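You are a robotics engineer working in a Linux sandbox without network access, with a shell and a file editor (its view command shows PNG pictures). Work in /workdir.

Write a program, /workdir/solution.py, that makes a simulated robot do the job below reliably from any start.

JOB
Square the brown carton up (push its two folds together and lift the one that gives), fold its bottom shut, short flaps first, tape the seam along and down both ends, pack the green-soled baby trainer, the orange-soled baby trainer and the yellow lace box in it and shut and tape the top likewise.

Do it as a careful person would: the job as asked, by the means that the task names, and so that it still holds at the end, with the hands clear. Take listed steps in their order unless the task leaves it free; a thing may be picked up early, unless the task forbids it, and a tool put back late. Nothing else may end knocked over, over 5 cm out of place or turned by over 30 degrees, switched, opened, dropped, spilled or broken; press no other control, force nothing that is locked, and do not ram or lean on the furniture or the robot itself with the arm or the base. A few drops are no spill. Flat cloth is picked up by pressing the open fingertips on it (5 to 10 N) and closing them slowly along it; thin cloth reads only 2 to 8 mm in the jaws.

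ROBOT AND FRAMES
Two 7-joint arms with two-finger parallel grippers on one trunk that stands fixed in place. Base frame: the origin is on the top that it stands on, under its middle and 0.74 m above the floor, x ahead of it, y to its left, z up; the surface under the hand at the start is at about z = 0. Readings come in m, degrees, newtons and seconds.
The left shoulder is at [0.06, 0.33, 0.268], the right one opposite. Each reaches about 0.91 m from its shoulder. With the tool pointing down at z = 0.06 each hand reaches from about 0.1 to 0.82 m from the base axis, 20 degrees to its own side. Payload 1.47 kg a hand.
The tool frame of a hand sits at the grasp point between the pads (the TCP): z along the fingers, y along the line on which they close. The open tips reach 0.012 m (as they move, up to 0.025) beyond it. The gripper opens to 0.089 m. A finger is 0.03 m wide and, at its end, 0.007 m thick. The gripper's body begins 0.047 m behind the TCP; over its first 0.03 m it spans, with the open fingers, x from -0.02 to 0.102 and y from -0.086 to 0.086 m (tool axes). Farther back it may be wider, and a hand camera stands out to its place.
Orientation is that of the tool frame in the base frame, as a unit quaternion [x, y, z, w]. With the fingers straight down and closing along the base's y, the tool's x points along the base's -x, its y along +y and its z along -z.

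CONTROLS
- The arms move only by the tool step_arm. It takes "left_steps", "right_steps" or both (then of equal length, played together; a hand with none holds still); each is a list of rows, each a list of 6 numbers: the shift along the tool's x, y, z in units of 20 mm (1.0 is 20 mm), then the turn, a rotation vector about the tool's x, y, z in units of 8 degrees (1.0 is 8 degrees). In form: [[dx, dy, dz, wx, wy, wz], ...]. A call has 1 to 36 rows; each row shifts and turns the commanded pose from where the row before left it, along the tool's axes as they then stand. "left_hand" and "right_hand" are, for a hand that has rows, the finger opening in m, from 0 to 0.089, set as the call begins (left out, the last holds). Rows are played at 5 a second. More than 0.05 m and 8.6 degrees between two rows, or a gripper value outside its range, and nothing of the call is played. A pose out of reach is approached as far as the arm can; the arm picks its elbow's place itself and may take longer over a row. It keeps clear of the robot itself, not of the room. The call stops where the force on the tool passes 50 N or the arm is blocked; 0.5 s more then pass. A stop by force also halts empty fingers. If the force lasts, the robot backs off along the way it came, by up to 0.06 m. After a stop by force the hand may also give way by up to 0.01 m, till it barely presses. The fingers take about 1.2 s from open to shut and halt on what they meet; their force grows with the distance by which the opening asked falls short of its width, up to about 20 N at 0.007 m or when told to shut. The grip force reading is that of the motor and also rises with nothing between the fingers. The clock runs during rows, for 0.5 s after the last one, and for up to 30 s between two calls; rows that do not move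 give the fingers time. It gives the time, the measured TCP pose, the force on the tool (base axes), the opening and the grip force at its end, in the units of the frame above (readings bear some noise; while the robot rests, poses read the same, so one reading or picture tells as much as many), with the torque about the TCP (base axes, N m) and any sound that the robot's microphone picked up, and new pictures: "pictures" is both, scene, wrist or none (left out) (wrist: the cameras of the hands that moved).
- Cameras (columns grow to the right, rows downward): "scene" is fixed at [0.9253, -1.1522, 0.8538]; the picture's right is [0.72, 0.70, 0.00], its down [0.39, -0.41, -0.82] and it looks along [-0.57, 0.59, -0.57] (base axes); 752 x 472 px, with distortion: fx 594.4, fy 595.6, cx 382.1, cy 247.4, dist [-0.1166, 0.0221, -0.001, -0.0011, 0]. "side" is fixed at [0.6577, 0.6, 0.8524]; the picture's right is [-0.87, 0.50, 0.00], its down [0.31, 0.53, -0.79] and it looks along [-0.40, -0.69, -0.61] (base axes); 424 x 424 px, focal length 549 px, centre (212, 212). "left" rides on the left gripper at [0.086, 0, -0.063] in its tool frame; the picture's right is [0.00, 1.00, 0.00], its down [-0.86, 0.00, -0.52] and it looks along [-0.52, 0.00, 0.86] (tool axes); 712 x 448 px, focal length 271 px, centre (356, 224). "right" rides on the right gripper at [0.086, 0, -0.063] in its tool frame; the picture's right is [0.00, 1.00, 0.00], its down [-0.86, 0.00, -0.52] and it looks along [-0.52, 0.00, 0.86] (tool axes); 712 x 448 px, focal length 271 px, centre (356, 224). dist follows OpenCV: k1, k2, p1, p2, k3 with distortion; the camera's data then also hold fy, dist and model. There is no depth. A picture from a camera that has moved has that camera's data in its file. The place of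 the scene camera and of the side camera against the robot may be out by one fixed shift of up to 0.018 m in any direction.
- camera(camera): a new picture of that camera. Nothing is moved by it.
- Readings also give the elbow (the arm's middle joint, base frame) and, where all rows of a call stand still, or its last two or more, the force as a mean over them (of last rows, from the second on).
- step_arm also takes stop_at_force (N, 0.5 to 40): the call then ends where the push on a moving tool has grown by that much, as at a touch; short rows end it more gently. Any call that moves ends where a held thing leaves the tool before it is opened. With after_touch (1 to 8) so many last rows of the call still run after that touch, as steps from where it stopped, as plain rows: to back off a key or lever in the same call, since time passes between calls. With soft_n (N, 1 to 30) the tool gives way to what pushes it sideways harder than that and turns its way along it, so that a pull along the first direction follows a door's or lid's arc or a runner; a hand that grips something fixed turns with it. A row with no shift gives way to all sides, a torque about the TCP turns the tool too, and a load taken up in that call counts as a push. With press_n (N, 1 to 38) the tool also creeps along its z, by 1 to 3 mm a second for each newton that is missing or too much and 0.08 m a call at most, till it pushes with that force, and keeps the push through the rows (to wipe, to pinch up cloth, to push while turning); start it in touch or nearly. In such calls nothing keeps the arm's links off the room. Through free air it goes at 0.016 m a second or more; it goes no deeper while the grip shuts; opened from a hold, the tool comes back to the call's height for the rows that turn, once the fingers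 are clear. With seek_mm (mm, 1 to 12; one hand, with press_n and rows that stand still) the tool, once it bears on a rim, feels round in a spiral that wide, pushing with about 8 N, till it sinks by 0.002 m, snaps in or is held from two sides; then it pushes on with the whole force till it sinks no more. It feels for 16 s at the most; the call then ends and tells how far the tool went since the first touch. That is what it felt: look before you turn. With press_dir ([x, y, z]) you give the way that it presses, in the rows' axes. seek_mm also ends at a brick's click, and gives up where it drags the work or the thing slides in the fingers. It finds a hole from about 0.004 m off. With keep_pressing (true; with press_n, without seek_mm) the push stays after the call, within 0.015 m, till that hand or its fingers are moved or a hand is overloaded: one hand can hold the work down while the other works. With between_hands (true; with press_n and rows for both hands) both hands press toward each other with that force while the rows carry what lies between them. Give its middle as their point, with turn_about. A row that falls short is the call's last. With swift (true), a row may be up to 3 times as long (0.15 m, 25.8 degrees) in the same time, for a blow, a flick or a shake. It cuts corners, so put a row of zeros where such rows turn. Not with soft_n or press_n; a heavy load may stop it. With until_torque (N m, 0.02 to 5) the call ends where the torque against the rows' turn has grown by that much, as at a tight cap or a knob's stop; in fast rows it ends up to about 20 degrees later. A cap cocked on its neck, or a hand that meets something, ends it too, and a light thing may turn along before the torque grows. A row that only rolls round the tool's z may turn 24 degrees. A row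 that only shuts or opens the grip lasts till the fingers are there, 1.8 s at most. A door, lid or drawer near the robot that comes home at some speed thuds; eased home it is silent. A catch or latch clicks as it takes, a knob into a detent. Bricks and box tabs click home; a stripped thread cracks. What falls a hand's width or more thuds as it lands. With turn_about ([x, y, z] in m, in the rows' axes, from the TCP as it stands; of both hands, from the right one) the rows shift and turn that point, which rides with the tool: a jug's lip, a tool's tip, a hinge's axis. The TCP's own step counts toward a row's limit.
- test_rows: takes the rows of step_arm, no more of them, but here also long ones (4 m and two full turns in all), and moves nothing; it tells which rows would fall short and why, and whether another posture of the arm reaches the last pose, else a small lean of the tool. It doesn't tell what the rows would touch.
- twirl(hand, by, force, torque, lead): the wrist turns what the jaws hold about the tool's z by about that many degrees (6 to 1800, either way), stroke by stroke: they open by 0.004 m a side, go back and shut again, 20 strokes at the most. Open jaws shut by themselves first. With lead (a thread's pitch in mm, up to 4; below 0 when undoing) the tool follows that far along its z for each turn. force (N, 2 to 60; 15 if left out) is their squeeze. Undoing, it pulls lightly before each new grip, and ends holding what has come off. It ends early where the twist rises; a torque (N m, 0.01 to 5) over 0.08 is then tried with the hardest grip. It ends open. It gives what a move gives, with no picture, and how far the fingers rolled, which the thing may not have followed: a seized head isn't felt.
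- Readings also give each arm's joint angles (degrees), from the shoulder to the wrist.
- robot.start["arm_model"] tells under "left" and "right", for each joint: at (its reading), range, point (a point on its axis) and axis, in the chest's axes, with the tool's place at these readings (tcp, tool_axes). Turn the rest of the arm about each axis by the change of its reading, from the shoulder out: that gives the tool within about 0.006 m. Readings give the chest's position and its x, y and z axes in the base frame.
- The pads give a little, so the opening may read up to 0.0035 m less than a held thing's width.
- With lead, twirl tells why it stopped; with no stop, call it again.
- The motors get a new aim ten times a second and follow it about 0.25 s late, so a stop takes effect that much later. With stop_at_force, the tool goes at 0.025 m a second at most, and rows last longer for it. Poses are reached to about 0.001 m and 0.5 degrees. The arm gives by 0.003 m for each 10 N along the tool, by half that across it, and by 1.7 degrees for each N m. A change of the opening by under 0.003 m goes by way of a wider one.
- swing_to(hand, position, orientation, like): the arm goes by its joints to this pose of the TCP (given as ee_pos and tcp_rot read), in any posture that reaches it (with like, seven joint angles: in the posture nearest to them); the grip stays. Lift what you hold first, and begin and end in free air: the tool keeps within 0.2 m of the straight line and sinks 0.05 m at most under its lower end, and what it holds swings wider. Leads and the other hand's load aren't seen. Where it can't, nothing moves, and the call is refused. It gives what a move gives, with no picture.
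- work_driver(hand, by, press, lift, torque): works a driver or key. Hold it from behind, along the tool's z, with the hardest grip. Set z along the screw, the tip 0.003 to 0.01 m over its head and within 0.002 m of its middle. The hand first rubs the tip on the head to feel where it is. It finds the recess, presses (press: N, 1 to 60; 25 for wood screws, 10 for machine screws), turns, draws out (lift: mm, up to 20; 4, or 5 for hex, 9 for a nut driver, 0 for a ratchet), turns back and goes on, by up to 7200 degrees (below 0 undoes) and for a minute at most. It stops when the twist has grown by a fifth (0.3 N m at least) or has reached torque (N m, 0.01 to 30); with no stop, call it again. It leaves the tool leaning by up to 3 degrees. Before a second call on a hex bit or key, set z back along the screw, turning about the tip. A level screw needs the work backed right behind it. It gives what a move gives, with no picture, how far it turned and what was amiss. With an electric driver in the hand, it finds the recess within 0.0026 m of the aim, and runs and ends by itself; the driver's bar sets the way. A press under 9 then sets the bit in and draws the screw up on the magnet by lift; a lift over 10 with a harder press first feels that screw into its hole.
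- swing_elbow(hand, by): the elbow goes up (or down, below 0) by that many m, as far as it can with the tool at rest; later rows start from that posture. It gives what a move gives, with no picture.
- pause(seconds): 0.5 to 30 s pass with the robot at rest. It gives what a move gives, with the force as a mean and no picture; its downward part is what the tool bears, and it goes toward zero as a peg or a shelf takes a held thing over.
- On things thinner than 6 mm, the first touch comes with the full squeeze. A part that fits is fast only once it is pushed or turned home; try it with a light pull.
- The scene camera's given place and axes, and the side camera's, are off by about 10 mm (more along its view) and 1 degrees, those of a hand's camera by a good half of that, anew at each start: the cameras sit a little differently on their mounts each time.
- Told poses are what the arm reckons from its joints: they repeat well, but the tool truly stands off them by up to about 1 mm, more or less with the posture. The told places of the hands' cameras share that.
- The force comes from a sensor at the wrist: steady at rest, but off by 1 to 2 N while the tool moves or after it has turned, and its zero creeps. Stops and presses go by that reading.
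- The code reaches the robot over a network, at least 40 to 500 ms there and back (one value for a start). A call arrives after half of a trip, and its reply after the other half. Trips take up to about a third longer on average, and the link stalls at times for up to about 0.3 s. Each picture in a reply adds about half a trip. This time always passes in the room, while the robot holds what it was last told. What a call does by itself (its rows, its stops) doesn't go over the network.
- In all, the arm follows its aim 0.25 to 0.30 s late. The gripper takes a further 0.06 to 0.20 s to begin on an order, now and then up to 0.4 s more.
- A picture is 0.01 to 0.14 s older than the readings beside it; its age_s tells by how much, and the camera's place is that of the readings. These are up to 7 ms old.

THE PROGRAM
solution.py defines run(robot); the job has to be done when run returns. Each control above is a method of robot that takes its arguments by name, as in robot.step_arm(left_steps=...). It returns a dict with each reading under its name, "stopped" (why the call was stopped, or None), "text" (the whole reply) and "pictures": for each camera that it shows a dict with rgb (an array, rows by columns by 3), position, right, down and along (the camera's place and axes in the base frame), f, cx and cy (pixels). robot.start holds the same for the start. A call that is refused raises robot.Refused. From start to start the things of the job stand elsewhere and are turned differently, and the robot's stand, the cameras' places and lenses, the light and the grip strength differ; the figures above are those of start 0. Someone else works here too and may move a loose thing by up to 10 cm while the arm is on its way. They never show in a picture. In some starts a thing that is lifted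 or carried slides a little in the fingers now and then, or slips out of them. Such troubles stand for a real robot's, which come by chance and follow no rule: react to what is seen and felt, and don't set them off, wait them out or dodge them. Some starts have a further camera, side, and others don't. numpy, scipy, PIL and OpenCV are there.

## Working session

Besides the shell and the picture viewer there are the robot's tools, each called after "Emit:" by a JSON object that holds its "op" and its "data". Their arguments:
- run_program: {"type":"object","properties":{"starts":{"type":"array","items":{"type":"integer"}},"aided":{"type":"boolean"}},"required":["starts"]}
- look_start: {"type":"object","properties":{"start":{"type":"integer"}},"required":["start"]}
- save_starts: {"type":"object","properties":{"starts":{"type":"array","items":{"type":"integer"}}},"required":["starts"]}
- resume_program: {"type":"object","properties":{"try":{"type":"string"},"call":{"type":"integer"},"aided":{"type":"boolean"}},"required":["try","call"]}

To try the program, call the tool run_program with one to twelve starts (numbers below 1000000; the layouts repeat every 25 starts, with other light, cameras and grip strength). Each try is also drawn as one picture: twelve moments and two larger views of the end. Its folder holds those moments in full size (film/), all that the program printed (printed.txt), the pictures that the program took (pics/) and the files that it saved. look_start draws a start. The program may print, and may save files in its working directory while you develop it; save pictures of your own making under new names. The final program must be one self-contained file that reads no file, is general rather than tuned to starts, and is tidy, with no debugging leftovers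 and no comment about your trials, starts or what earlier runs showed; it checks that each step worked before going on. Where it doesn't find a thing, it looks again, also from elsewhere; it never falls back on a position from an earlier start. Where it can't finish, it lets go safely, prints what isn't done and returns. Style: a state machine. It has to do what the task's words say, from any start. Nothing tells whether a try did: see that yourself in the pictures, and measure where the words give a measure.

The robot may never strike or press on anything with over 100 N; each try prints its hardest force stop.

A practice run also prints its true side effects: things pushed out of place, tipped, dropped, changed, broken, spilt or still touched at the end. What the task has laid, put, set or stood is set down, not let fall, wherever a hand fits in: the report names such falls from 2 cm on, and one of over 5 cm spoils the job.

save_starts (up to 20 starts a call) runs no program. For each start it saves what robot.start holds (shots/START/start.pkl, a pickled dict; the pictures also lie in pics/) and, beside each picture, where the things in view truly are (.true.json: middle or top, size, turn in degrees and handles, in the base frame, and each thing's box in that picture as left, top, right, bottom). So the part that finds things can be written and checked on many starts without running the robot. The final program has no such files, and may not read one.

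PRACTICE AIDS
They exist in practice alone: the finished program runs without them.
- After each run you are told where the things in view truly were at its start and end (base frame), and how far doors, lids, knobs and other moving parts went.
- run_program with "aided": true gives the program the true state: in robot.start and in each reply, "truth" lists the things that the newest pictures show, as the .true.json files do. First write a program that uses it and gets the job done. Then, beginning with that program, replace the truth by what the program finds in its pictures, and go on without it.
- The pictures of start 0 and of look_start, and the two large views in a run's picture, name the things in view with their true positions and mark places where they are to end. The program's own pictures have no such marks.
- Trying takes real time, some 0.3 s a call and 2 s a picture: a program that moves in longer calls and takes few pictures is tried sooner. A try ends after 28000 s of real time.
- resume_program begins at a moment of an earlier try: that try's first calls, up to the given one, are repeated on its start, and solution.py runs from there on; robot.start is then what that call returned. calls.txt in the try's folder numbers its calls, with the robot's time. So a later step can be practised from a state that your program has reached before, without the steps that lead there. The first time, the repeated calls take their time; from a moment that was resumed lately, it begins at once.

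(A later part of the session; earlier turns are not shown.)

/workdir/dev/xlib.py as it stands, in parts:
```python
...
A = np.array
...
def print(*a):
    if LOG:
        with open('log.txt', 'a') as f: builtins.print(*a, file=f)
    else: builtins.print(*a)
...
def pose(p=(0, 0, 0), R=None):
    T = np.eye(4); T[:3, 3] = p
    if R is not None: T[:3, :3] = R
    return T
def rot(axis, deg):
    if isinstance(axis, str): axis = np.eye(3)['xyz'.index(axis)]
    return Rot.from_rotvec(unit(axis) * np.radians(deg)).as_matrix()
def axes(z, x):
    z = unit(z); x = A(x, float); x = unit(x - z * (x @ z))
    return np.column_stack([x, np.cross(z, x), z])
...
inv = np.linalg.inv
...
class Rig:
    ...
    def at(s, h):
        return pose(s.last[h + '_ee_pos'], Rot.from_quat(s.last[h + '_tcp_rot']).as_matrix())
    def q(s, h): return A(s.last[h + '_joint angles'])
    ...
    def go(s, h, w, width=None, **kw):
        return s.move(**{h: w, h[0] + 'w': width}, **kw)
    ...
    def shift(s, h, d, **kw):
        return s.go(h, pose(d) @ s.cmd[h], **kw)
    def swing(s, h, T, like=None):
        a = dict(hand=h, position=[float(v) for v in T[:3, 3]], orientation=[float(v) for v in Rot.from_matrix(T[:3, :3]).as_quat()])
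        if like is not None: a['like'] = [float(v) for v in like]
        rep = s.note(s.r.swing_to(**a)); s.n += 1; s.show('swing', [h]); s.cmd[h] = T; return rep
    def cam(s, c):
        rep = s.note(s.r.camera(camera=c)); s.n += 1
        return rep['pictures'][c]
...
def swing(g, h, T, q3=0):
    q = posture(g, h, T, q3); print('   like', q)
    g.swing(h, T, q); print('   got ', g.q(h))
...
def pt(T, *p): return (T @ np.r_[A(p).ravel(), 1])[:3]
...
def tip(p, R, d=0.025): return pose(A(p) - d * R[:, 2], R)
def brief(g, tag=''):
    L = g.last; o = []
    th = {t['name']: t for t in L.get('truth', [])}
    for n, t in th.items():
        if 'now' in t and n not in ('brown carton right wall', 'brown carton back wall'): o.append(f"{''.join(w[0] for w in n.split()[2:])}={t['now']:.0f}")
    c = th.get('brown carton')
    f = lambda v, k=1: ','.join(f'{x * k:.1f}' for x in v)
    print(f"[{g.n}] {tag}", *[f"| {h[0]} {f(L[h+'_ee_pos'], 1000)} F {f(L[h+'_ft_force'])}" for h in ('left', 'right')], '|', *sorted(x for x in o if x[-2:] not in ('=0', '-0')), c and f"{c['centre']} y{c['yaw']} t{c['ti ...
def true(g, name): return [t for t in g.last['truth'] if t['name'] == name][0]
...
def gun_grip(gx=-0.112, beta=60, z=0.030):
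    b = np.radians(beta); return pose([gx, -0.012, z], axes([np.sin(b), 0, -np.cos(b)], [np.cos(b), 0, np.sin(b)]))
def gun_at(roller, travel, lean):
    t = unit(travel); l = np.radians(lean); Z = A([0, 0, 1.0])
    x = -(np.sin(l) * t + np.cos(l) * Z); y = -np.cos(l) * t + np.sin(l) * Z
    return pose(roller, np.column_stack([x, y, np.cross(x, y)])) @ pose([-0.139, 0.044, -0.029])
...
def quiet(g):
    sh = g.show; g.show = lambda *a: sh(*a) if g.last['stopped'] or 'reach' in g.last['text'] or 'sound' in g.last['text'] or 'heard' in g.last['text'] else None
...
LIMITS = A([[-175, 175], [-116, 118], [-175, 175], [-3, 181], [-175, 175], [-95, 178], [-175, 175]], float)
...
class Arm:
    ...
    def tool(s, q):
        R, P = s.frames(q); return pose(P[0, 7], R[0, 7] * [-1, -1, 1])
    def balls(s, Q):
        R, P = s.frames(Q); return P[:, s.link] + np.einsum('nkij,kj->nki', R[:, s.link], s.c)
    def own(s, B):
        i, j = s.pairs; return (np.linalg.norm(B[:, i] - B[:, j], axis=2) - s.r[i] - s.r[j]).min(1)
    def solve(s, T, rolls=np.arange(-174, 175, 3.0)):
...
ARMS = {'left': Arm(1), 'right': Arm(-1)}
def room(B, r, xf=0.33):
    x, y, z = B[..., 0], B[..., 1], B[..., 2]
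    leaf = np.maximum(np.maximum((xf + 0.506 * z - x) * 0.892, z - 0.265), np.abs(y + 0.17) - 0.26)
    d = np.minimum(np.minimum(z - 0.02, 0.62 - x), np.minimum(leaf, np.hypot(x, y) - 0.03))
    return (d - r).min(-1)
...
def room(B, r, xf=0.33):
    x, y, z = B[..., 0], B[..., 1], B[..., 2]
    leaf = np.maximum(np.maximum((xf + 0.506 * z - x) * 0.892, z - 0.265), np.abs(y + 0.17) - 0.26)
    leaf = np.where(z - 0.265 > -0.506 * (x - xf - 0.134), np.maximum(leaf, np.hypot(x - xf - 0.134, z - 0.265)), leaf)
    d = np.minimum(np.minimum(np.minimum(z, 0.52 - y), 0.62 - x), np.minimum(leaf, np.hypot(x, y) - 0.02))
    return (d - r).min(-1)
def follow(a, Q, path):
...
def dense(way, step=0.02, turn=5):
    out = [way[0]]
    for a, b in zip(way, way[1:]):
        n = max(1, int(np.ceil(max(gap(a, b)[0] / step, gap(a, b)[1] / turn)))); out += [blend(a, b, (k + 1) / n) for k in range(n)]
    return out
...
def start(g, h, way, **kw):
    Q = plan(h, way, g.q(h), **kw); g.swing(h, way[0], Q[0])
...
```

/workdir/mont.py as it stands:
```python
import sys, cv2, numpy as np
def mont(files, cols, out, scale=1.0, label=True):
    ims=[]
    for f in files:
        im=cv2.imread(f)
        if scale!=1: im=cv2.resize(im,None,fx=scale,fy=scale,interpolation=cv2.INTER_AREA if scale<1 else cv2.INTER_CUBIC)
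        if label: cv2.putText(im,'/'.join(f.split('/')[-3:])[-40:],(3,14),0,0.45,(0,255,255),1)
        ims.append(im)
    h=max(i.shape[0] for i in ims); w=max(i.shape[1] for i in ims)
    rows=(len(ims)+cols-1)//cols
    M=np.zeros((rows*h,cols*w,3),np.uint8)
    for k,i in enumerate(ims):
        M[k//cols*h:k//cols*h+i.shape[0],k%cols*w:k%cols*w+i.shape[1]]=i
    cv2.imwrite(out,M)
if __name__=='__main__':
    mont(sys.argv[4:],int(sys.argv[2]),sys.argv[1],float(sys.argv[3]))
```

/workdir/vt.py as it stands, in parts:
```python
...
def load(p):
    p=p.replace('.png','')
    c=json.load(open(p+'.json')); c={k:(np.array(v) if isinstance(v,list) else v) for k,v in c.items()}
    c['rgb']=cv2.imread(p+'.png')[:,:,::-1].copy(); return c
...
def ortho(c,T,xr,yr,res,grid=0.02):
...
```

```bash
cd /workdir && ls tmp; cat vt.py; python3 mont.py tmp/m.png 2 1.0 runs/016_start9/pics/030_left.png runs/016_start9/pics/035_left.png runs/016_start9/pics/014_right.png runs/017_start9/pics/087_left.png
```

```text
a.png
m.png
m2.png
import json, numpy as np, cv2, glob
exec(open('/workdir/dev/xlib.py').read())
def load(p):
    p=p.replace('.png','')
    c=json.load(open(p+'.json')); c={k:(np.array(v) if isinstance(v,list) else v) for k,v in c.items()}
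    c['rgb']=cv2.imread(p+'.png')[:,:,::-1].copy(); return c
def proj(c,P):
    d=np.asarray(P,float)-c['position']; z=d@c['along']; x=d@c['right']/z; y=d@c['down']/z
    if 'dist' in c:
        k1,k2,p1,p2,k3=c['dist']; r=x*x+y*y; s=1+k1*r+k2*r*r+k3*r**3
        x,y=x*s+2*p1*x*y+p2*(r+2*x*x), y*s+p1*(r+2*y*y)+2*p2*x*y
    u=np.where(z>0,c['cx']+c['f']*x,-1e4); v=np.where(z>0,c['cy']+c.get('fy',c['f'])*y,-1e4)
    return np.stack([u,v],-1)-0.5
def ortho(c,T,xr,yr,res,grid=0.02):
    xs=np.arange(xr[0],xr[1],res); ys=np.arange(yr[1],yr[0],-res)
    X,Y=np.meshgrid(xs,ys); P=T[:3,3]+X[...,None]*T[:3,0]+Y[...,None]*T[:3,1]
    uv=proj(c,P).astype(np.float32)
    im=cv2.remap(c['rgb'],uv[...,0],uv[...,1],cv2.INTER_CUBIC)[:,:,::-1].copy()
    if grid:
        gx=np.arange(np.ceil(xr[0]/grid),xr[1]/grid)*grid; gy=np.arange(np.ceil(yr[0]/grid),yr[1]/grid)*grid
        for x in gx:
            u=int(round((x-xr[0])/res)); cv2.putText(im,f'{x*1000:.0f}',(u-10,10),0,0.35,(255,0,0),1)
            for y in gy:
                v=int(round((yr[1]-y)/res)); cv2.drawMarker(im,(u,v),(255,255,0),cv2.MARKER_CROSS,5,1)
        for y in gy:
            v=int(round((yr[1]-y)/res)); cv2.putText(im,f'{y*1000:.0f}',(0,v+4),0,0.35,(255,0,0),1)
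    return im
def ray(c,u,v):
    return unit(c['along']+(u+0.5-c['cx'])/c['f']*c['right']+(v+0.5-c['cy'])/c.get('fy',c['f'])*c['down'])
def hit(c,u,v,z=0):
    r=ray(c,u,v); return c['position']+r*(z-c['position'][2])/r[2]
def tri(obs):
    M=np.zeros((3,3)); b=np.zeros(3)
    for c,u,v in obs:
        r=ray(c,u,v); N=np.eye(3)-np.outer(r,r); M+=N; b+=N@c['position']
    return np.linalg.solve(M,b)
def draw_caps(im,c,caps,col=(0,0,255),sc=1):
    m=np.zeros(im.shape[:2],np.uint8)
    for a,b,r in caps:
        for s in np.linspace(0,1,12):
            p=a*(1-s)+b*s; d=unit(p-c['position']); R=axes(d,[0.3,0.2,1])
            if (p-c['position'])@c['along']<0.05: continue
            t=np.linspace(0,6.28,24); P=p+r*(np.outer(np.cos(t),R[:,0])+np.outer(np.sin(t),R[:,1]))
            cv2.fillConvexPoly(m,(proj(c,P)*sc).astype(np.int32),1)
    cs,_=cv2.findContours(m,cv2.RETR_LIST,cv2.CHAIN_APPROX_NONE); cv2.drawContours(im,cs,-1,col,1)
S0=pickle.load(open('/workdir/shots/9/start.pkl','rb'))
KIN={h:Kin(S0['arm_model'][h],A(S0['chest position'])) for h in ('left','right')}
```

View /workdir/tmp/m.png

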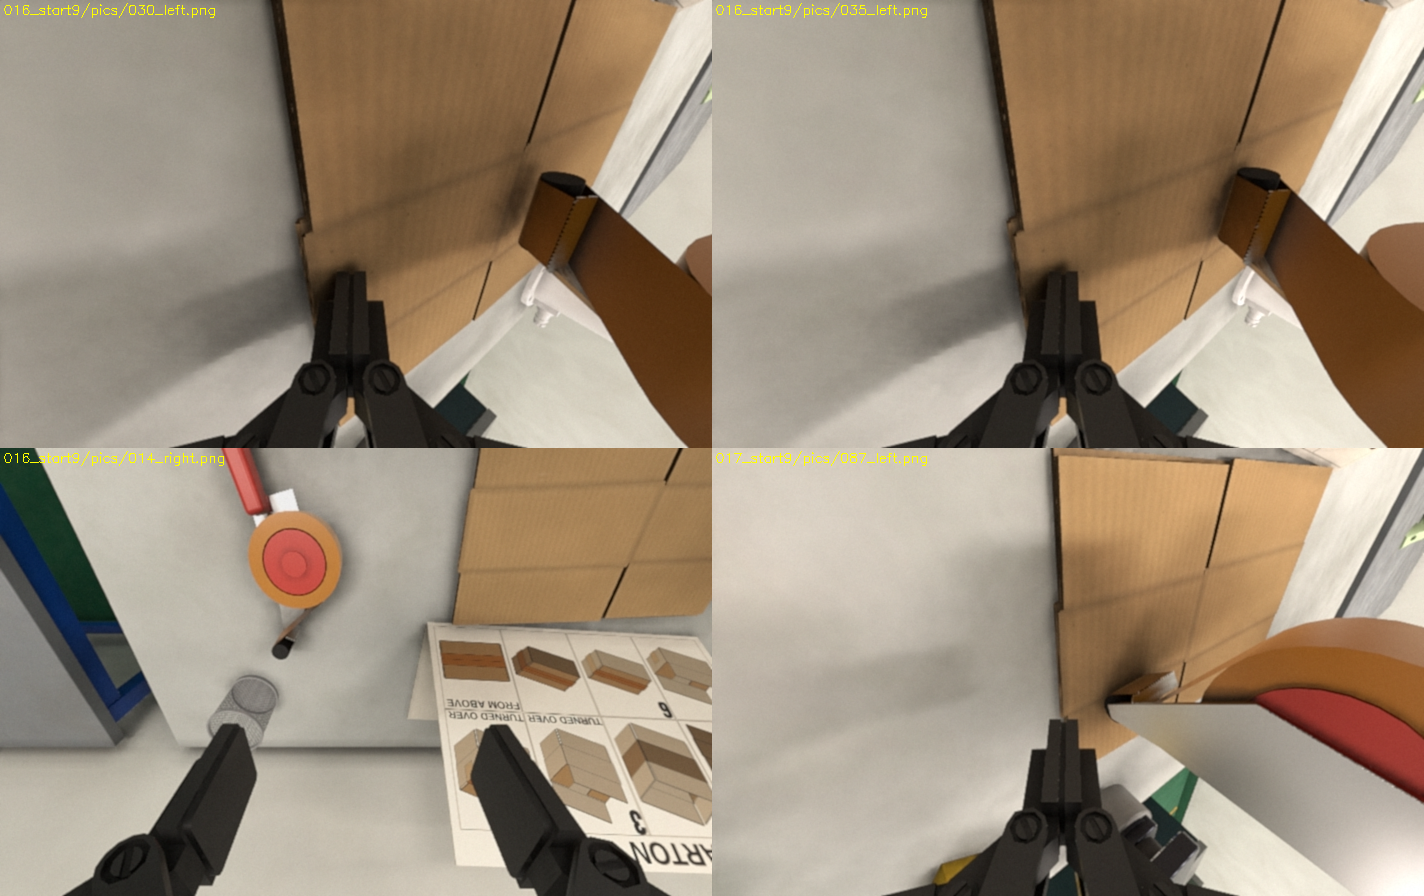

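```bash
cd /workdir && python3 - <<'E'
from vt import *
c=load('runs/016_start9/pics/014_right')
G=pose([0.241,-0.545,0.054],rot('z',13))
a=ortho(c,G,(-0.06,0.18),(-0.08,0.08),0.0003,0.02)
# leaflet
ims=[]
import glob
best=[]
for f in glob.glob('shots/*/pics/*.true.json'):
    for t in json.load(open(f))['things']:
        if t['name']=='leaflet' and 'box' in t:
            b=t['box']; best.append(((b[2]-b[0])*(b[3]-b[1]),f,t))
best.sort(key=lambda x:-x[0])
for s,f,t in best[:12]: print(s,f,t['box'])
cv2.imwrite('tmp/a.png',a)
E
ls runs/00*/pics | head -80
```

```text
279816 shots/9/pics/000_right.true.json [0, 21, 712, 414]
238380 shots/3/pics/000_right.true.json [0, 31, 685, 379]
231756 shots/10/pics/000_right.true.json [0, 92, 651, 448]
218625 shots/27/pics/000_right.true.json [129, 73, 712, 448]
216944 shots/4/pics/000_right.true.json [0, 84, 596, 448]
205761 shots/8/pics/000_right.true.json [38, 127, 679, 448]
182644 shots/12/pics/000_right.true.json [48, 92, 641, 400]
179055 shots/7/pics/000_right.true.json [193, 103, 712, 448]
177190 shots/23/pics/000_right.true.json [69, 108, 680, 398]
148902 shots/22/pics/000_right.true.json [186, 149, 684, 448]
144074 shots/19/pics/000_right.true.json [31, 150, 533, 437]
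140718 shots/21/pics/000_right.true.json [16, 149, 515, 431]
runs/003_start9/pics:
000_left.json
000_left.png
000_right.json
000_right.png
000_scene.json
000_scene.png
000_side.json
000_side.png
001_right.json
001_right.png
002_right.json
002_right.png
004_right.json
004_right.png
005_right.json
005_right.png
006_right.json
006_right.png
008_right.json
008_right.png
009_right.json
009_right.png

runs/004_start9/pics:
000_left.json
000_left.png
000_right.json
000_right.png
000_scene.json
000_scene.png
000_side.json
000_side.png

runs/005_start9/pics:
000_left.json
000_left.png
000_right.json
000_right.png
000_scene.json
000_scene.png
000_side.json
000_side.png
005_right.json
005_right.png
008_right.json
008_right.png
010_right.json
010_right.png
013_right.json
013_right.png

runs/006_start9/pics:
000_left.json
000_left.png
000_right.json
000_right.png
000_scene.json
000_scene.png
000_side.json
000_side.png
016_right.json
016_right.png
019_scene.json
019_scene.png
020_left.json
020_left.png
022_scene.json
022_scene.png
024_scene.json
024_scene.png
026_scene.json
026_scene.png
027_left.json
027_left.png
029_scene.json
029_scene.png
030_right.json
030_right.png
033_scene.json
```

View /workdir/tmp/a.png

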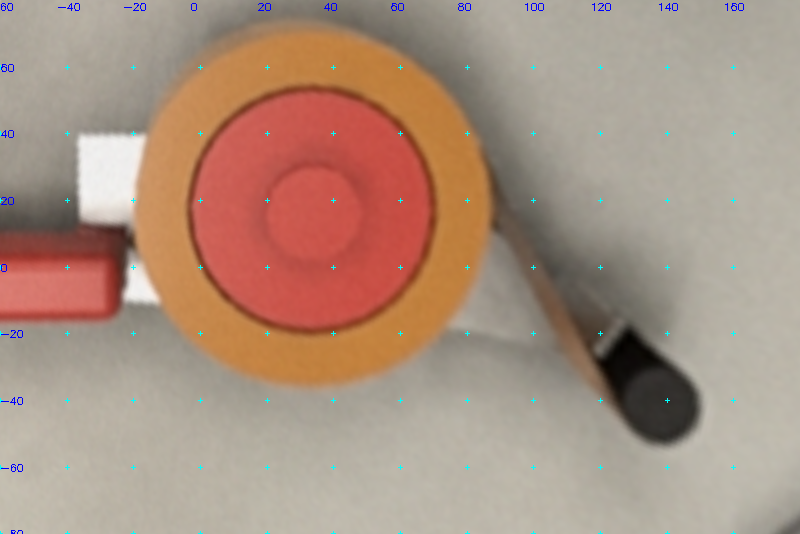

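```bash
cd /workdir && cat > dev/e15.py <<'E'
def run(robot):
    g = Rig(robot); quiet(g); H = gun_grip()
    g.shift('left', [-0.006, 0, -0.014], step=0.003); g.cam('side'); brief(g)
    X = 0.2205; Y0 = -0.1345
    W = lambda y, z, lean: gun_at([X, y, z], [0, 1, 0], lean) @ H
    way = [W(Y0 - 0.06, 0.22, -10), W(Y0 - 0.03, 0.125, -10), W(Y0 - 0.012, 0.125, -10), W(Y0 - 0.012, 0.185, -10), W(0, 0.185, 10)]
    g.go('right', gun_at([0.3, -0.42, 0.22], [0, -1, 0], 0) @ H)
    start(g, 'right', way); print(g.q('right'))
    g.go('right', way[1], hold=2); g.cam('side'); brief(g); print(true(g, 'red tape gun'), pt(g.at('right') @ inv(H), 0, 0, 0.029))
    g.shift('right', [0, 0.03, 0], step=0.002, stop_at_force=3); g.cam('side'); brief(g)
    g.shift('right', [0, 0.008, 0], step=0.002, hold=5, pictures='wrist'); g.cam('side'); brief(g)
    for k in range(3):
        g.shift('right', [0, 0, 0.012], step=0.003, hold=3); g.cam('side'); brief(g)
    g.shift('right', [0, -0.03, 0], step=0.003, hold=3, pictures='wrist'); g.cam('side'); brief(g); g.cam('left')
    print([t['name'] for t in g.last['truth']])
E
./mk e15
```

```text
(no output)
```

Emit:
{"op": "resume_program", "data": {"try": "024_start9", "call": 153, "aided": true}}

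```text
start 9: the program crashed; ended at 391 s after 4 calls; force stops 0; side effects: pk carton back bottom is still touched; pk carton front bottom is still touched; pk gun is still touched; picture: runs/025_start9/film.png
truly, at the start (base frame, m): brown carton middle [0.239, -0.058, 0.002], turned -88.0 degrees; green-soled baby trainer middle [0.224, 0.294, 0.029], turned -66.0 degrees; brown carton inside top [0.199, -0.059, 0.079], turned -88.0 degrees; orange-soled baby trainer middle [0.247, 0.154, 0.029], turned 67.0 degrees; yellow lace box middle [0.06, 0.138, 0.013], turned -124.0 degrees; leaflet middle [0.474, -0.144, 0.133], turned -93.0 degrees; notebook middle [0.501, 0.295, 0.007], turned -10.0 degrees; brown carton back top flap middle [0.327, -0.206, 0.011], turned to 0.0 degrees (shut 90.0, open 0.0); brown carton front top flap middle [0.322, -0.056, 0.002], turned to 0.0 degrees (shut 90.0, open 0.0); brown carton left top flap middle [0.318, -0.021, 0.008], turned to 0.0 degrees (shut 90.0, open 0.0); brown carton right top flap middle [0.324, -0.241, 0.004], turned to -0.0 degrees (shut 90.0, open 0.0); brown carton back wall middle [0.243, -0.208, 0.011], turned to 178.0 degrees (shut 90.0, open 0.0); brown carton left wall middle [0.238, -0.023, 0.008], turned to 2.0 degrees (shut 90.0, open 0.0); brown carton right wall middle [0.244, -0.243, 0.004], turned to 2.0 degrees (shut 90.0, open 0.0); brown carton back bottom flap middle [0.159, -0.21, 0.011], turned to 0.0 degrees (shut 90.0, open 0.0); brown carton front bottom flap middle [0.155, -0.061, 0.002], turned to 0.0 degrees (shut 90.0, open 0.0)
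truly, at the end (base frame, m): brown carton middle [0.14, -0.018, 0.121], turned -91.0 degrees; green-soled baby trainer middle [0.224, 0.294, 0.029], turned -66.0 degrees; brown carton inside top [0.217, -0.019, 0.161], turned -91.0 degrees; orange-soled baby trainer middle [0.359, 0.269, 0.029], turned 1.0 degrees; yellow lace box middle [0.06, 0.138, 0.013], turned -124.0 degrees; brown carton left bottom flap middle [0.218, 0.054, 0.163], turned to 90.0 degrees (shut 90.0, open 0.0); brown carton left wall middle [0.219, 0.092, 0.121], turned to 89.2 degrees (shut 90.0, open 0.0); brown carton back bottom flap middle [0.256, -0.022, 0.167], turned to 90.3 degrees (shut 90.0, open 0.0); brown carton front bottom flap middle [0.178, -0.019, 0.167], turned to 90.3 degrees (shut 90.0, open 0.0); brown carton back wall middle [0.294, -0.022, 0.122], turned to 90.8 degrees (shut 90.0, open 0.0); red tape gun middle [0.297, -0.372, 0.36], turned -165.0 degrees; brown carton left top flap middle [0.219, 0.092, 0.041], turned to 0.0 degrees (shut 90.0, open 0.0); brown carton right bottom flap middle [0.217, -0.094, 0.163], turned to 90.0 degrees (shut 90.0, open 0.0); brown carton back top flap middle [0.295, -0.022, 0.038], turned to -2.0 degrees (shut 90.0, open 0.0); brown carton right wall middle [0.216, -0.132, 0.122], turned to 89.2 degrees (shut 90.0, open 0.0); brown carton right top flap middle [0.216, -0.132, 0.042], turned to -0.0 degrees (shut 90.0, open 0.0)
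truly, parts that move: brown carton back top flap turns from 90 (shut) to 0 (open) degrees: 0 at the start, -2 to 1 on the way, -2 at the end; brown carton front top flap turns from 90 (shut) to 0 (open) degrees: 0 at the start, 0 to 0 on the way, 0 at the end; brown carton left top flap turns from 90 (shut) to 0 (open) degrees: 0 at the start, 0 to 0 on the way, 0 at the end; brown carton right top flap turns from 90 (shut) to 0 (open) degrees: -0 at the start, -0 to -0 on the way, -0 at the end; brown carton back wall turns from 90 (shut) to 0 (open) degrees: 178 at the start, 90.6 to 178 on the way, 90.8 at the end; brown carton left wall turns from 90 (shut) to 0 (open) degrees: 2 at the start, 2 to 89.4 on the way, 89.2 at the end; brown carton right wall turns from 90 (shut) to 0 (open) degrees: 2 at the start, 2 to 89.4 on the way, 89.2 at the end; brown carton back bottom flap turns from 90 (shut) to 0 (open) degrees: 0 at the start, -1 to 90.3 on the way, 90.3 at the end
Traceback (most recent call last):
  File "solution.py", line 382, in run
    start(g, 'right', way); print(g.q('right'))
    ~~~~~^^^^^^^^^^^^^^^^^
  File "solution.py", line 357, in start
    Q = plan(h, way, g.q(h), **kw); g.swing(h, way[0], Q[0])
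                                    ~~~~~~~^^^^^^^^^^^^^^^^^
  File "solution.py", line 123, in swing
    rep = s.note(s.r.swing_to(**a)); s.n += 1; s.show('swing', [h]); s.cmd[h] = T; return rep
                 ~~~~~~~~~~~~^^^^^
Refused: it found no way there; nothing moved
```

```bash
cd /workdir && ./last 0.8 4 side
```

```text
runs/025_start9
[2]  | l 223.9,50.6,181.2 F 2.1,-2.6,15.5 | r 420.6,-515.7,364.4 F -1.1,0.4,-3.6 | bbf=90 btf=-2 fbf=90 lbf=90 lw=89 rbf=90 [0.14, -0.018, 0.121] y-91.0 t90 
   r [129 -78  -1 126 -44 135 -80] [148 -27 -44 102 -47 112 -86] own 0.071 room 0.009 lim 26 jump 5 cost 2.2
```

View /workdir/tmp/m.png

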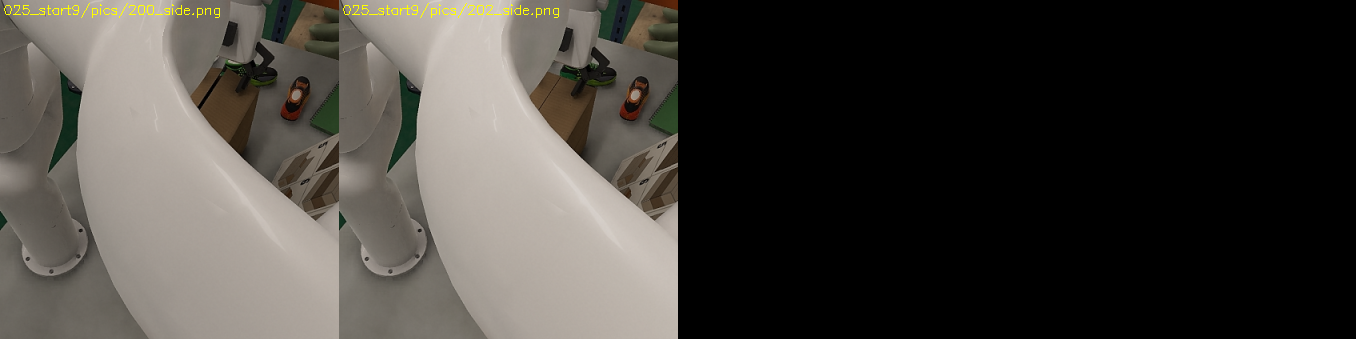

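```bash
cd /workdir && cat >> dev/xlib.py <<'E'
GUN_BALLS = A([(.139, -.044, z, .013) for z in (.01, .029, .048)] + [(.105, -.015, z, .018) for z in (.012, .044)] + [(.035 + .032 * np.cos(a), .015 + .032 * np.sin(a), z, .024) for a in np.arange(8) * np.pi / 4 for z in (.016, .042)] + [(x, -.012, .029, .02) for x in (-.035, -.07, -.105, -.135)])
def carried(T, b): return np.c_[b[:, :3] @ T[:3, :3].T + T[:3, 3], b[:, 3]]
def body(h, q): return np.c_[ARMS[h].balls(q)[0], ARMS[h].r]
def apart(B, r, O): return (np.linalg.norm(B[..., None, :] - O[:, :3], axis=-1) - r[:, None] - O[:, 3]).min((-1, -2))
def plan(h, way, near=None, xf=0.33, Q=None, show=True, O=None):
    a = ARMS[h]; path = dense(way)
    if Q is None: Q = a.solve(path[0], np.arange(-170, 171, 6.0))
    if not len(Q): print('no ik'); return None
    Q, err = follow(a, Q, path); n, m = Q.shape[:2]; B = a.balls(Q.reshape(-1, 7)); k = a.link > 0
    o = a.own(B).reshape(n, m).min(1); w = room(B[:, k], a.r[k], xf).reshape(n, m).min(1)
    d = np.ones(n) if O is None else A([apart(b[np.unique(np.linspace(0, m - 1, 6).astype(int))][:, k], a.r[k], O).min() for b in B.reshape(n, m, -1, 3)])
    lim = np.minimum(Q - LIMITS[:, 0], LIMITS[:, 1] - Q).min((1, 2)); jump = np.abs(np.diff(Q, axis=1, prepend=Q[:, :1])).max((1, 2))
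    c = np.maximum(0, 0.07 - o) ** 2 * 4000 + np.maximum(0, 0.03 - w) ** 2 * 3000 + np.maximum(0, 0.05 - d) ** 2 * 3000 + np.maximum(0, 25 - lim) ** 2 / 100 + ((Q[:, :, 2] / 200) ** 2 + (Q[:, :, 4] / 200) ** 2).mean(1) + (jump / 25) ** 2 + (err > 0.01) * 100
    if near is not None: c = c + ((Q[:, 0] - near) ** 2).sum(1) / 30000
    i = c.argmin()
    if show: print('  ', h[0], *[Q[i, k].round().astype(int) for k in (0, -1)], f'own {o[i]:.3f} room {w[i]:.3f} other {d[i]:.3f} lim {lim[i]:.0f} jump {jump[i]:.0f} cost {c[i]:.1f}')
    return Q[i]
E
cat > tmp/t.py <<'E'
exec(open('dev/xlib.py').read())
H=gun_grip(); X=0.218; Y=-0.02
W = lambda y, z, lean: gun_at([X, Y+y, z], [0, -1, 0], lean)
gw=[W(.15,.24,-5),W(.14,.13,-5),W(.126,.13,-5),W(.126,.185,-5),W(.08,.185,0),W(-.126,.185,50),W(-.126,.13,50)]
Q=plan('right',[G@H for G in gw], A([21,10,-43,86,-11,111,-38.]))
a=ARMS['right']
O=np.vstack([np.vstack([body('right',q),carried(a.tool(q)@inv(H),GUN_BALLS)]) for q in Q[[0,7,10,13]]])
for yh in (-0.03,-0.05):
  for z,x in (([0,0,-1],[0,-1,0]),([0,0,-1],[0,1,0]),([.15,-.2,-1],[.6,-.8,0]),([.15,.2,-1],[-.6,-.8,0]),([0,.2,-1],[0,-1,0])):
    K=lambda h: tip([X,Y+yh,0.168+h],axes(z,x),0.012)
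    print(yh,z,x); plan('left',[K(.06),K(0)],O=O)
E
python3 tmp/t.py
```

```text
no ikTraceback (most recent call last):
  File "/workdir/tmp/t.py", line 7, in <module>
    O=np.vstack([np.vstack([body('right',q),carried(a.tool(q)@inv(H),GUN_BALLS)]) for q in Q[[0,7,10,13]]])
                                                                                           ~^^^^^^^^^^^^^
TypeError: 'NoneType' object is not subscriptable
```

```bash
cd /workdir && cat > tmp/t.py <<'E'
exec(open('dev/xlib.py').read())
H=gun_grip(); X=0.218
for Y in (-0.02,-0.06,-0.1):
  W = lambda y, z, lean: gun_at([X, Y+y, z], [0, -1, 0], lean)
  gw=[W(.14,.195,5),W(.14,.13,5),W(.126,.13,5),W(.126,.185,5),W(.08,.185,5),W(-.126,.185,50),W(-.126,.13,50)]
  Q=plan('right',[G@H for G in gw], A([21,10,-43,86,-11,111,-38.]))
  if Q is None: continue
  a=ARMS['right']
  O=np.vstack([np.vstack([body('right',q),carried(a.tool(q)@inv(H),GUN_BALLS)]) for q in Q[[0,5,8,11]]])
  for yh in (-0.05,):
   for z,x in (([0,0,-1],[0,-1,0]),([0,0,-1],[0,1,0]),([.15,-.2,-1],[.6,-.8,0]),([.15,.2,-1],[-.6,-.8,0]),([0,.2,-1],[0,-1,0])):
    K=lambda h: tip([X,Y+yh,0.168+h],axes(z,x),0.012)
    print(yh,z,x); plan('left',[K(.06),K(0)],O=O)
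E
python3 tmp/t.py
```

```text
   r [ 48  15  10  66  27 110  64] [ 30 -42 -49 137  13 112 -12] own 0.103 room 0.127 other 1.000 lim 44 jump 6 cost 0.6
-0.05 [0, 0, -1] [0, -1, 0]
   l [-17 -36  71 121  35  75 -50] [-20 -36  79 127  39  66 -51] own 0.126 room 0.018 other 0.039 lim 54 jump 3 cost 1.0
-0.05 [0, 0, -1] [0, 1, 0]
   l [  9 -14  55 123  13  66 148] [  8  -8  59 130   9  55 152] own 0.130 room 0.048 other 0.017 lim 23 jump 4 cost 3.4
-0.05 [0.15, -0.2, -1] [0.6, -0.8, 0]
   l [ 16 -28  49 137  24  51  -2] [ 14 -22  55 143  23  39  -1] own 0.099 room 0.020 other 0.023 lim 38 jump 4 cost 2.6
-0.05 [0.15, 0.2, -1] [-0.6, -0.8, 0]
   l [-11  -9  81 116  -2  74 -56] [-29 -11 100 122  -1  64 -56] own 0.140 room 0.028 other 0.049 lim 59 jump 8 cost 0.3
-0.05 [0, 0.2, -1] [0, -1, 0]
   l [-27 -17  90 112  12  79 -32] [-34 -20  99 118  16  70 -34] own 0.149 room 0.041 other 0.052 lim 63 jump 3 cost 0.2
   r [ 66   7 -14  75  30 111  58] [ 48 -62 -61 133   1 113   6] own 0.103 room 0.127 other 1.000 lim 48 jump 6 cost 0.6
-0.05 [0, 0, -1] [0, -1, 0]
   l [-23 -22  84 115  24  69 -38] [-30 -23  94 121  27  60 -40] own 0.142 room 0.034 other 0.027 lim 60 jump 4 cost 1.8
-0.05 [0, 0, -1] [0, 1, 0]
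   l [-23 -22  84 115  24  69 142] [-30 -23  94 121  27  60 140] own 0.142 room 0.034 other 0.017 lim 33 jump 4 cost 3.5
-0.05 [0.15, -0.2, -1] [0.6, -0.8, 0]
   l [  9 -21  58 130  19  49   4] [  4 -14  66 136  15  37   8] own 0.110 room 0.013 other 0.017 lim 45 jump 4 cost 4.3
-0.05 [0.15, 0.2, -1] [-0.6, -0.8, 0]
   l [134  13 -63 107  -1  75 -56] [131  17 -60 113   4  66 -58] own 0.153 room 0.031 other 0.054 lim 41 jump 3 cost 0.1
-0.05 [0, 0.2, -1] [0, -1, 0]
   l [135  21 -72 103  15  81 -32] [132  25 -69 109  19  73 -34] own 0.153 room 0.018 other 0.051 lim 40 jump 3 cost 0.6
   r [-59 -33  74  79  55 132  34] [-40 -15  -1 126  12 124 -53] own 0.076 room 0.056 other 1.000 lim 45 jump 5 cost 1.2
-0.05 [0, 0, -1] [0, -1, 0]
   l [126  11 -58 107  11  67 -26] [124  16 -56 113  16  59 -30] own 0.153 room 0.053 other 0.009 lim 49 jump 3 cost 5.2
-0.05 [0, 0, -1] [0, 1, 0]
   l [126  11 -58 107  11  67 154] [124  16 -56 113  16  59 150] own 0.153 room 0.053 other 0.009 lim 21 jump 3 cost 5.3
-0.05 [0.15, -0.2, -1] [0.6, -0.8, 0]
   l [-15 -27  80 121  30  53  -2] [-22 -26  91 127  33  43  -3] own 0.127 room 0.005 other 0.023 lim 54 jump 4 cost 4.4
-0.05 [0.15, 0.2, -1] [-0.6, -0.8, 0]
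   l [ 93  14 -18  97  -7  78 -50] [ 92  17 -18 103  -6  69 -49] own 0.153 room 0.056 other -0.007 lim 78 jump 3 cost 9.9
-0.05 [0, 0.2, -1] [0, -1, 0]
   l [111  21 -46  93  10  82 -26] [111  24 -44 100  13  74 -27] own 0.153 room 0.033 other -0.007 lim 64 jump 3 cost 9.7
```

```bash
cd /workdir && cat > dev/e15.py <<'E'
def run(robot):
    g = Rig(robot); quiet(g); H = gun_grip(); X = 0.2205; Y = -0.0205
    g.shift('left', [0, 0, 0.12])
    K = lambda h: tip([X, Y - 0.045, 0.168 + h], axes([0, .2, -1], [0, -1, 0]), 0.012)
    g.swing('left', K(0.09), [-27, -17, 90, 112, 12, 79, -32]); print(g.q('left'))
    g.go('left', K(0.0), step=0.004, hold=2); g.cam('side'); brief(g)
    W = lambda y, z, lean: gun_at([X, Y + y, z], [0, -1, 0], lean) @ H
    way = [g.cmd['right'], pose([.13, 0, 0]) @ W(-.2, .29, 20), pose([.12, 0, 0]) @ W(.0, .22, 10), pose([.11, 0, 0]) @ W(.14, .16, 5), W(.15, .13, 5)]
    Q = plan('right', way, Q=g.q('right')[None], O=body('left', g.q('left')))
    a = ARMS['right']; O = body('left', g.q('left'))
    print([round(float(apart(b[None, :, :3], b[:, 3], O)[0]), 3) for b in [np.vstack([body('right', q), carried(a.tool(q) @ inv(H), GUN_BALLS)]) for q in Q[::3]]])
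E
./mk e15
cat > tmp/t.py <<'E'
exec(open('dev/xlib.py').read())
H=gun_grip(); X=0.22; Y=-0.02
W = lambda y, z, lean: gun_at([X, Y+y, z], [0, -1, 0], lean)@H
q0=A([21.1,9.8,-43.3,86.,-11.2,111.,-38.1]); a=ARMS['right']
way=[a.tool(q0),W(-.3,.26,30),W(.0,.25,30),W(.15,.22,25),W(.15,.13,5),W(.126,.185,5),W(-.126,.185,50),W(-.126,.13,50)]
Q=plan('right',way,Q=q0[None]); print(Q[::6].round())
E
python3 tmp/t.py
```

```text
   r [ 21  10 -43  86 -11 111 -38] [ 10 -31 -34 136  18 116 -26] own 0.056 room 0.044 other 1.000 lim 34 jump 8 cost 1.0
[[ 21.  10. -43.  86. -11. 111. -38.]
 [ 22.  -5. -43.  88.  -7. 127. -33.]
 [ 19. -19. -40.  90.   4. 142. -21.]
 [ 15. -28. -25. 101.  18. 138.  -2.]
 [ 14. -30. -11. 107.  31. 128.  12.]
 [ 17. -27.   2. 108.  40. 117.  23.]
 [ 20. -17.  15. 102.  43. 104.  35.]
 [ 27.   4.  28.  88.  29.  97.  54.]
 [ 31.  13.  30.  72.  23. 107.  64.]
 [ 19. -17.  18. 106.  36. 104.  36.]
 [ 15. -33.   2. 124.  37. 110.  14.]
 [ 11. -36. -18. 131.  28. 117.  -6.]
 [ 10. -31. -33. 134.  19. 118. -24.]]
```

```bash
cd /workdir && cat > tmp/t.py <<'E'
exec(open('dev/xlib.py').read())
H=gun_grip(); X=0.22; Y=-0.02
W = lambda y, z, lean, dx=0: gun_at([X+dx, Y+y, z], [0, -1, 0], lean)@H
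q0=A([21.1,9.8,-43.3,86.,-11.2,111.,-38.1]); a=ARMS['right']
way=[a.tool(q0),W(-.3,.24,30,.14),W(.0,.18,30,.14),W(.15,.14,20,.12),W(.15,.13,5),W(.126,.185,5),W(.08,.185,5)]
O=body('left',A([-34,-20,99,118,16,70,-34.]))
Q=plan('right',way,Q=q0[None],O=O); print(Q[::6].round())
print([round(float(apart(b[None, :, :3], b[:, 3], O)[0]), 3) for b in [np.vstack([body('right', q), carried(a.tool(q) @ inv(H), GUN_BALLS)]) for q in Q[::3]]])
E
python3 tmp/t.py
cat > dev/e15.py <<'E'
def run(robot):
    g = Rig(robot); quiet(g); H = gun_grip(); X = 0.2205; Y = -0.0205
    g.shift('left', [0, 0, 0.12])
    K = lambda h: tip([X, Y - 0.045, 0.168 + h], axes([0, .2, -1], [0, -1, 0]), 0.012)
    g.swing('left', K(0.12), [-27, -17, 90, 112, 12, 79, -32]); print(g.q('left'))
    g.go('left', K(0.0), step=0.004, hold=2); g.cam('side'); brief(g)
    W = lambda y, z, lean, dx=0: gun_at([X+dx, Y+y, z], [0, -1, 0], lean)@H
    g.go('right', [W(-.3,.24,30,.14),W(.0,.18,30,.14),W(.15,.14,20,.12),W(.15,.13,5)], hold=2)
    g.cam('scene'); brief(g); print(true(g, 'red tape gun'), pt(g.at('right') @ inv(H), 0, 0, 0.029))
    g.shift('right', [0, -0.04, 0], step=0.002, stop_at_force=3); g.cam('scene'); brief(g)
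    g.shift('right', [0, -0.01, 0], step=0.002, hold=5, pictures='wrist'); g.cam('scene'); brief(g)
    for k in range(3):
        g.shift('right', [0, 0, 0.01], step=0.003, hold=3); g.cam('scene'); brief(g)
    g.shift('right', [0, 0.04, 0], step=0.003, hold=3, pictures='wrist'); g.cam('scene'); brief(g)
    print([t['name'] for t in g.last['truth']])
E
./mk e15
```

```text
   r [ 21  10 -43  86 -11 111 -38] [ 57   3  -6  82  28 109  56] own 0.059 room 0.044 other 0.071 lim 33 jump 5 cost 0.6
[[ 21.  10. -43.  86. -11. 111. -38.]
 [ 14.  12. -46.  70.  10. 138. -38.]
 [ 23.  -0. -42.  82.  21. 135. -16.]
 [ 31.  -8. -31.  95.  27. 122.   1.]
 [ 37.  -7. -23.  99.  33. 110.  11.]
 [ 44.   1. -15.  94.  34. 102.  25.]
 [ 52.   9.  -9.  84.  33.  99.  40.]
 [ 60.  12.  -4.  78.  29. 103.  58.]
 [ 57.   3.  -6.  82.  28. 109.  56.]]
[0.109, 0.106, 0.104, 0.108, 0.104, 0.076, 0.06, 0.058, 0.067, 0.086, 0.111, 0.134, 0.122, 0.085, 0.053, 0.065, 0.058]
```

Emit:
{"op": "resume_program", "data": {"try": "024_start9", "call": 153, "aided": true}}

```text
start 9: the program ran to its end; ended at 428 s after 18 calls; force stops 0; side effects: pk carton back bottom is still touched; pk carton front bottom is still touched; pk gun is still touched; picture: runs/026_start9/film.png
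truly, at the start (base frame, m): brown carton middle [0.239, -0.058, 0.002], turned -88.0 degrees; green-soled baby trainer middle [0.224, 0.294, 0.029], turned -66.0 degrees; brown carton inside top [0.199, -0.059, 0.079], turned -88.0 degrees; orange-soled baby trainer middle [0.247, 0.154, 0.029], turned 67.0 degrees; yellow lace box middle [0.06, 0.138, 0.013], turned -124.0 degrees; leaflet middle [0.474, -0.144, 0.133], turned -93.0 degrees; notebook middle [0.501, 0.295, 0.007], turned -10.0 degrees; brown carton back top flap middle [0.327, -0.206, 0.011], turned to 0.0 degrees (shut 90.0, open 0.0); brown carton front top flap middle [0.322, -0.056, 0.002], turned to 0.0 degrees (shut 90.0, open 0.0); brown carton left top flap middle [0.318, -0.021, 0.008], turned to 0.0 degrees (shut 90.0, open 0.0); brown carton right top flap middle [0.324, -0.241, 0.004], turned to -0.0 degrees (shut 90.0, open 0.0); brown carton back wall middle [0.243, -0.208, 0.011], turned to 178.0 degrees (shut 90.0, open 0.0); brown carton left wall middle [0.238, -0.023, 0.008], turned to 2.0 degrees (shut 90.0, open 0.0); brown carton right wall middle [0.244, -0.243, 0.004], turned to 2.0 degrees (shut 90.0, open 0.0); brown carton back bottom flap middle [0.159, -0.21, 0.011], turned to 0.0 degrees (shut 90.0, open 0.0); brown carton front bottom flap middle [0.155, -0.061, 0.002], turned to 0.0 degrees (shut 90.0, open 0.0)
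truly, at the end (base frame, m): brown carton middle [0.146, -0.022, 0.121], turned -90.0 degrees; green-soled baby trainer middle [0.224, 0.294, 0.029], turned -66.0 degrees; brown carton inside top [0.223, -0.022, 0.161], turned -90.0 degrees; orange-soled baby trainer middle [0.359, 0.269, 0.029], turned 1.0 degrees; yellow lace box middle [0.06, 0.138, 0.013], turned -124.0 degrees; brown carton right bottom flap middle [0.223, -0.097, 0.164], turned to 89.2 degrees (shut 90.0, open 0.0); brown carton back bottom flap middle [0.262, -0.026, 0.175], turned to 78.4 degrees (shut 90.0, open 0.0); brown carton front bottom flap middle [0.183, -0.022, 0.175], turned to 77.9 degrees (shut 90.0, open 0.0); brown carton right wall middle [0.222, -0.136, 0.121], turned to 88.6 degrees (shut 90.0, open 0.0); brown carton back wall middle [0.3, -0.026, 0.121], turned to 91.4 degrees (shut 90.0, open 0.0); brown carton left bottom flap middle [0.222, 0.05, 0.164], turned to 89.2 degrees (shut 90.0, open 0.0); red tape gun middle [0.218, 0.166, 0.301], turned 112.0 degrees; brown carton right top flap middle [0.222, -0.136, 0.042], turned to -0.0 degrees (shut 90.0, open 0.0); brown carton left wall middle [0.224, 0.088, 0.121], turned to 88.6 degrees (shut 90.0, open 0.0); brown carton back top flap middle [0.299, -0.026, 0.038], turned to 1.2 degrees (shut 90.0, open 0.0); brown carton front top flap middle [0.146, -0.022, 0.038], turned to 0.1 degrees (shut 90.0, open 0.0)
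truly, parts that move: brown carton back top flap turns from 90 (shut) to 0 (open) degrees: 0 at the start, 0 to 1.2 on the way, 1.2 at the end; brown carton front top flap turns from 90 (shut) to 0 (open) degrees: 0 at the start, 0 to 1.3 on the way, 0.1 at the end; brown carton left top flap turns from 90 (shut) to 0 (open) degrees: 0 at the start, 0 to 0 on the way, 0 at the end; brown carton right top flap turns from 90 (shut) to 0 (open) degrees: -0 at the start, -0 to -0 on the way, -0 at the end; brown carton back wall turns from 90 (shut) to 0 (open) degrees: 178 at the start, 91 to 178 on the way, 91.4 at the end; brown carton left wall turns from 90 (shut) to 0 (open) degrees: 2 at the start, 2 to 89 on the way, 88.6 at the end; brown carton right wall turns from 90 (shut) to 0 (open) degrees: 2 at the start, 2 to 89 on the way, 88.6 at the end; brown carton back bottom flap turns from 90 (shut) to 0 (open) degrees: 0 at the start, 0 to 83.7 on the way, 78.4 at the end
```

```bash
cd /workdir && P=9 ./last 0.65 3
```

```text
runs/026_start9
[-20.3 -12.5  83.4 104.3   7.1  87.4 -29.3]
[4]  | l 221.8,-70.3,184.5 F -1.5,5.2,14.1 | r 420.6,-515.7,364.5 F -0.6,0.1,-4.2 | bbf=83 btf=1 fbf=82 ftf=1 lbf=89 lw=89 rbf=89 [0.146, -0.018, 0.122] y-91.0 t90 
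[6]  | l 222.1,-69.7,183.9 F -1.3,4.9,12.5 | r 222.6,139.9,382.1 F -0.5,0.2,-4.1 | bbf=84 btf=1 fbf=83 ftf=1 lbf=89 lw=89 rbf=89 [0.146, -0.018, 0.122] y-91.0 t90 
{'name': 'red tape gun', 'centre': [0.218, 0.165, 0.272], 'size': [0.307, 0.125, 0.058], 'yaw': 116.0, 'tilt': 92, 'foot_top_z': [0.113, 0.431], 'handles': [[0.222, 0.141, 0.364]]} [0.2206 0.1617 0.2716]
[7]  t=411.5 | r p=[0.2221 0.11   0.3826] F=[-0.4, 0.3, -4.3] M=[0.21, -0.11, -0.08] w=0.0221 g=19.1 STOP:stopped in row 18 (right hand): the force on the tool changed by as much as was asked; the commanded pose now lies on the ro
[8]  | l 222.5,-71.3,187.0 F -1.1,3.5,9.7 | r 222.1,110.0,382.6 F -0.4,0.3,-4.3 | bbf=79 btf=1 fbf=79 lbf=89 lw=89 rbf=89 [0.147, -0.02, 0.122] y-91.0 t90 STOP
[10]  | l 222.4,-72.6,187.3 F -1.2,0.0,9.1 | r 221.7,101.2,384.0 F 0.0,4.5,-4.3 | bbf=79 btf=1 fbf=78 lbf=89 lw=89 rbf=89 [0.146, -0.021, 0.121] y-91.0 t90 
[11]  t=417.5 | r p=[0.2227 0.1016 0.3934] F=[0.1, 4.0, -4.3] M=[1.03, -0.08, -0.13] w=0.0224 g=19.6  heard: rip
[12]  | l 222.3,-72.8,187.4 F -1.0,-0.4,9.1 | r 222.7,101.6,393.4 F 0.1,4.0,-4.3 | bbf=78 btf=1 fbf=78 lbf=89 lw=89 rbf=89 [0.146, -0.021, 0.121] y-90.0 t90 
[14]  | l 222.3,-72.9,187.4 F -0.7,-0.4,9.1 | r 222.9,101.5,403.5 F -0.3,4.0,-4.5 | bbf=78 btf=1 fbf=78 lbf=89 lw=89 rbf=89 [0.146, -0.022, 0.122] y-90.0 t90 
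[15]  t=422.8 | r p=[0.223  0.1017 0.4132] F=[0.3, 4.2, -4.5] M=[0.88, 0.02, -0.08] w=0.0224 g=19.7  heard: rip
[16]  | l 222.3,-72.9,187.5 F -0.9,-0.6,9.1 | r 223.0,101.7,413.2 F 0.3,4.2,-4.5 | bbf=78 btf=1 fbf=78 lbf=89 lw=89 rbf=89 [0.146, -0.022, 0.121] y-90.0 t90 
[18]  | l 222.3,-72.9,187.5 F -0.9,-0.4,9.1 | r 222.2,139.4,411.5 F -0.1,-0.3,-3.8 | bbf=78 btf=1 fbf=78 lbf=89 lw=89 rbf=89 [0.146, -0.022, 0.121] y-90.0 t90 
['brown carton', 'green-soled baby trainer', 'brown carton inside', 'orange-soled baby trainer', 'yellow lace box', 'brown carton right bottom flap', 'brown carton back bottom flap', 'brown carton front bottom flap', 'brown carton
```

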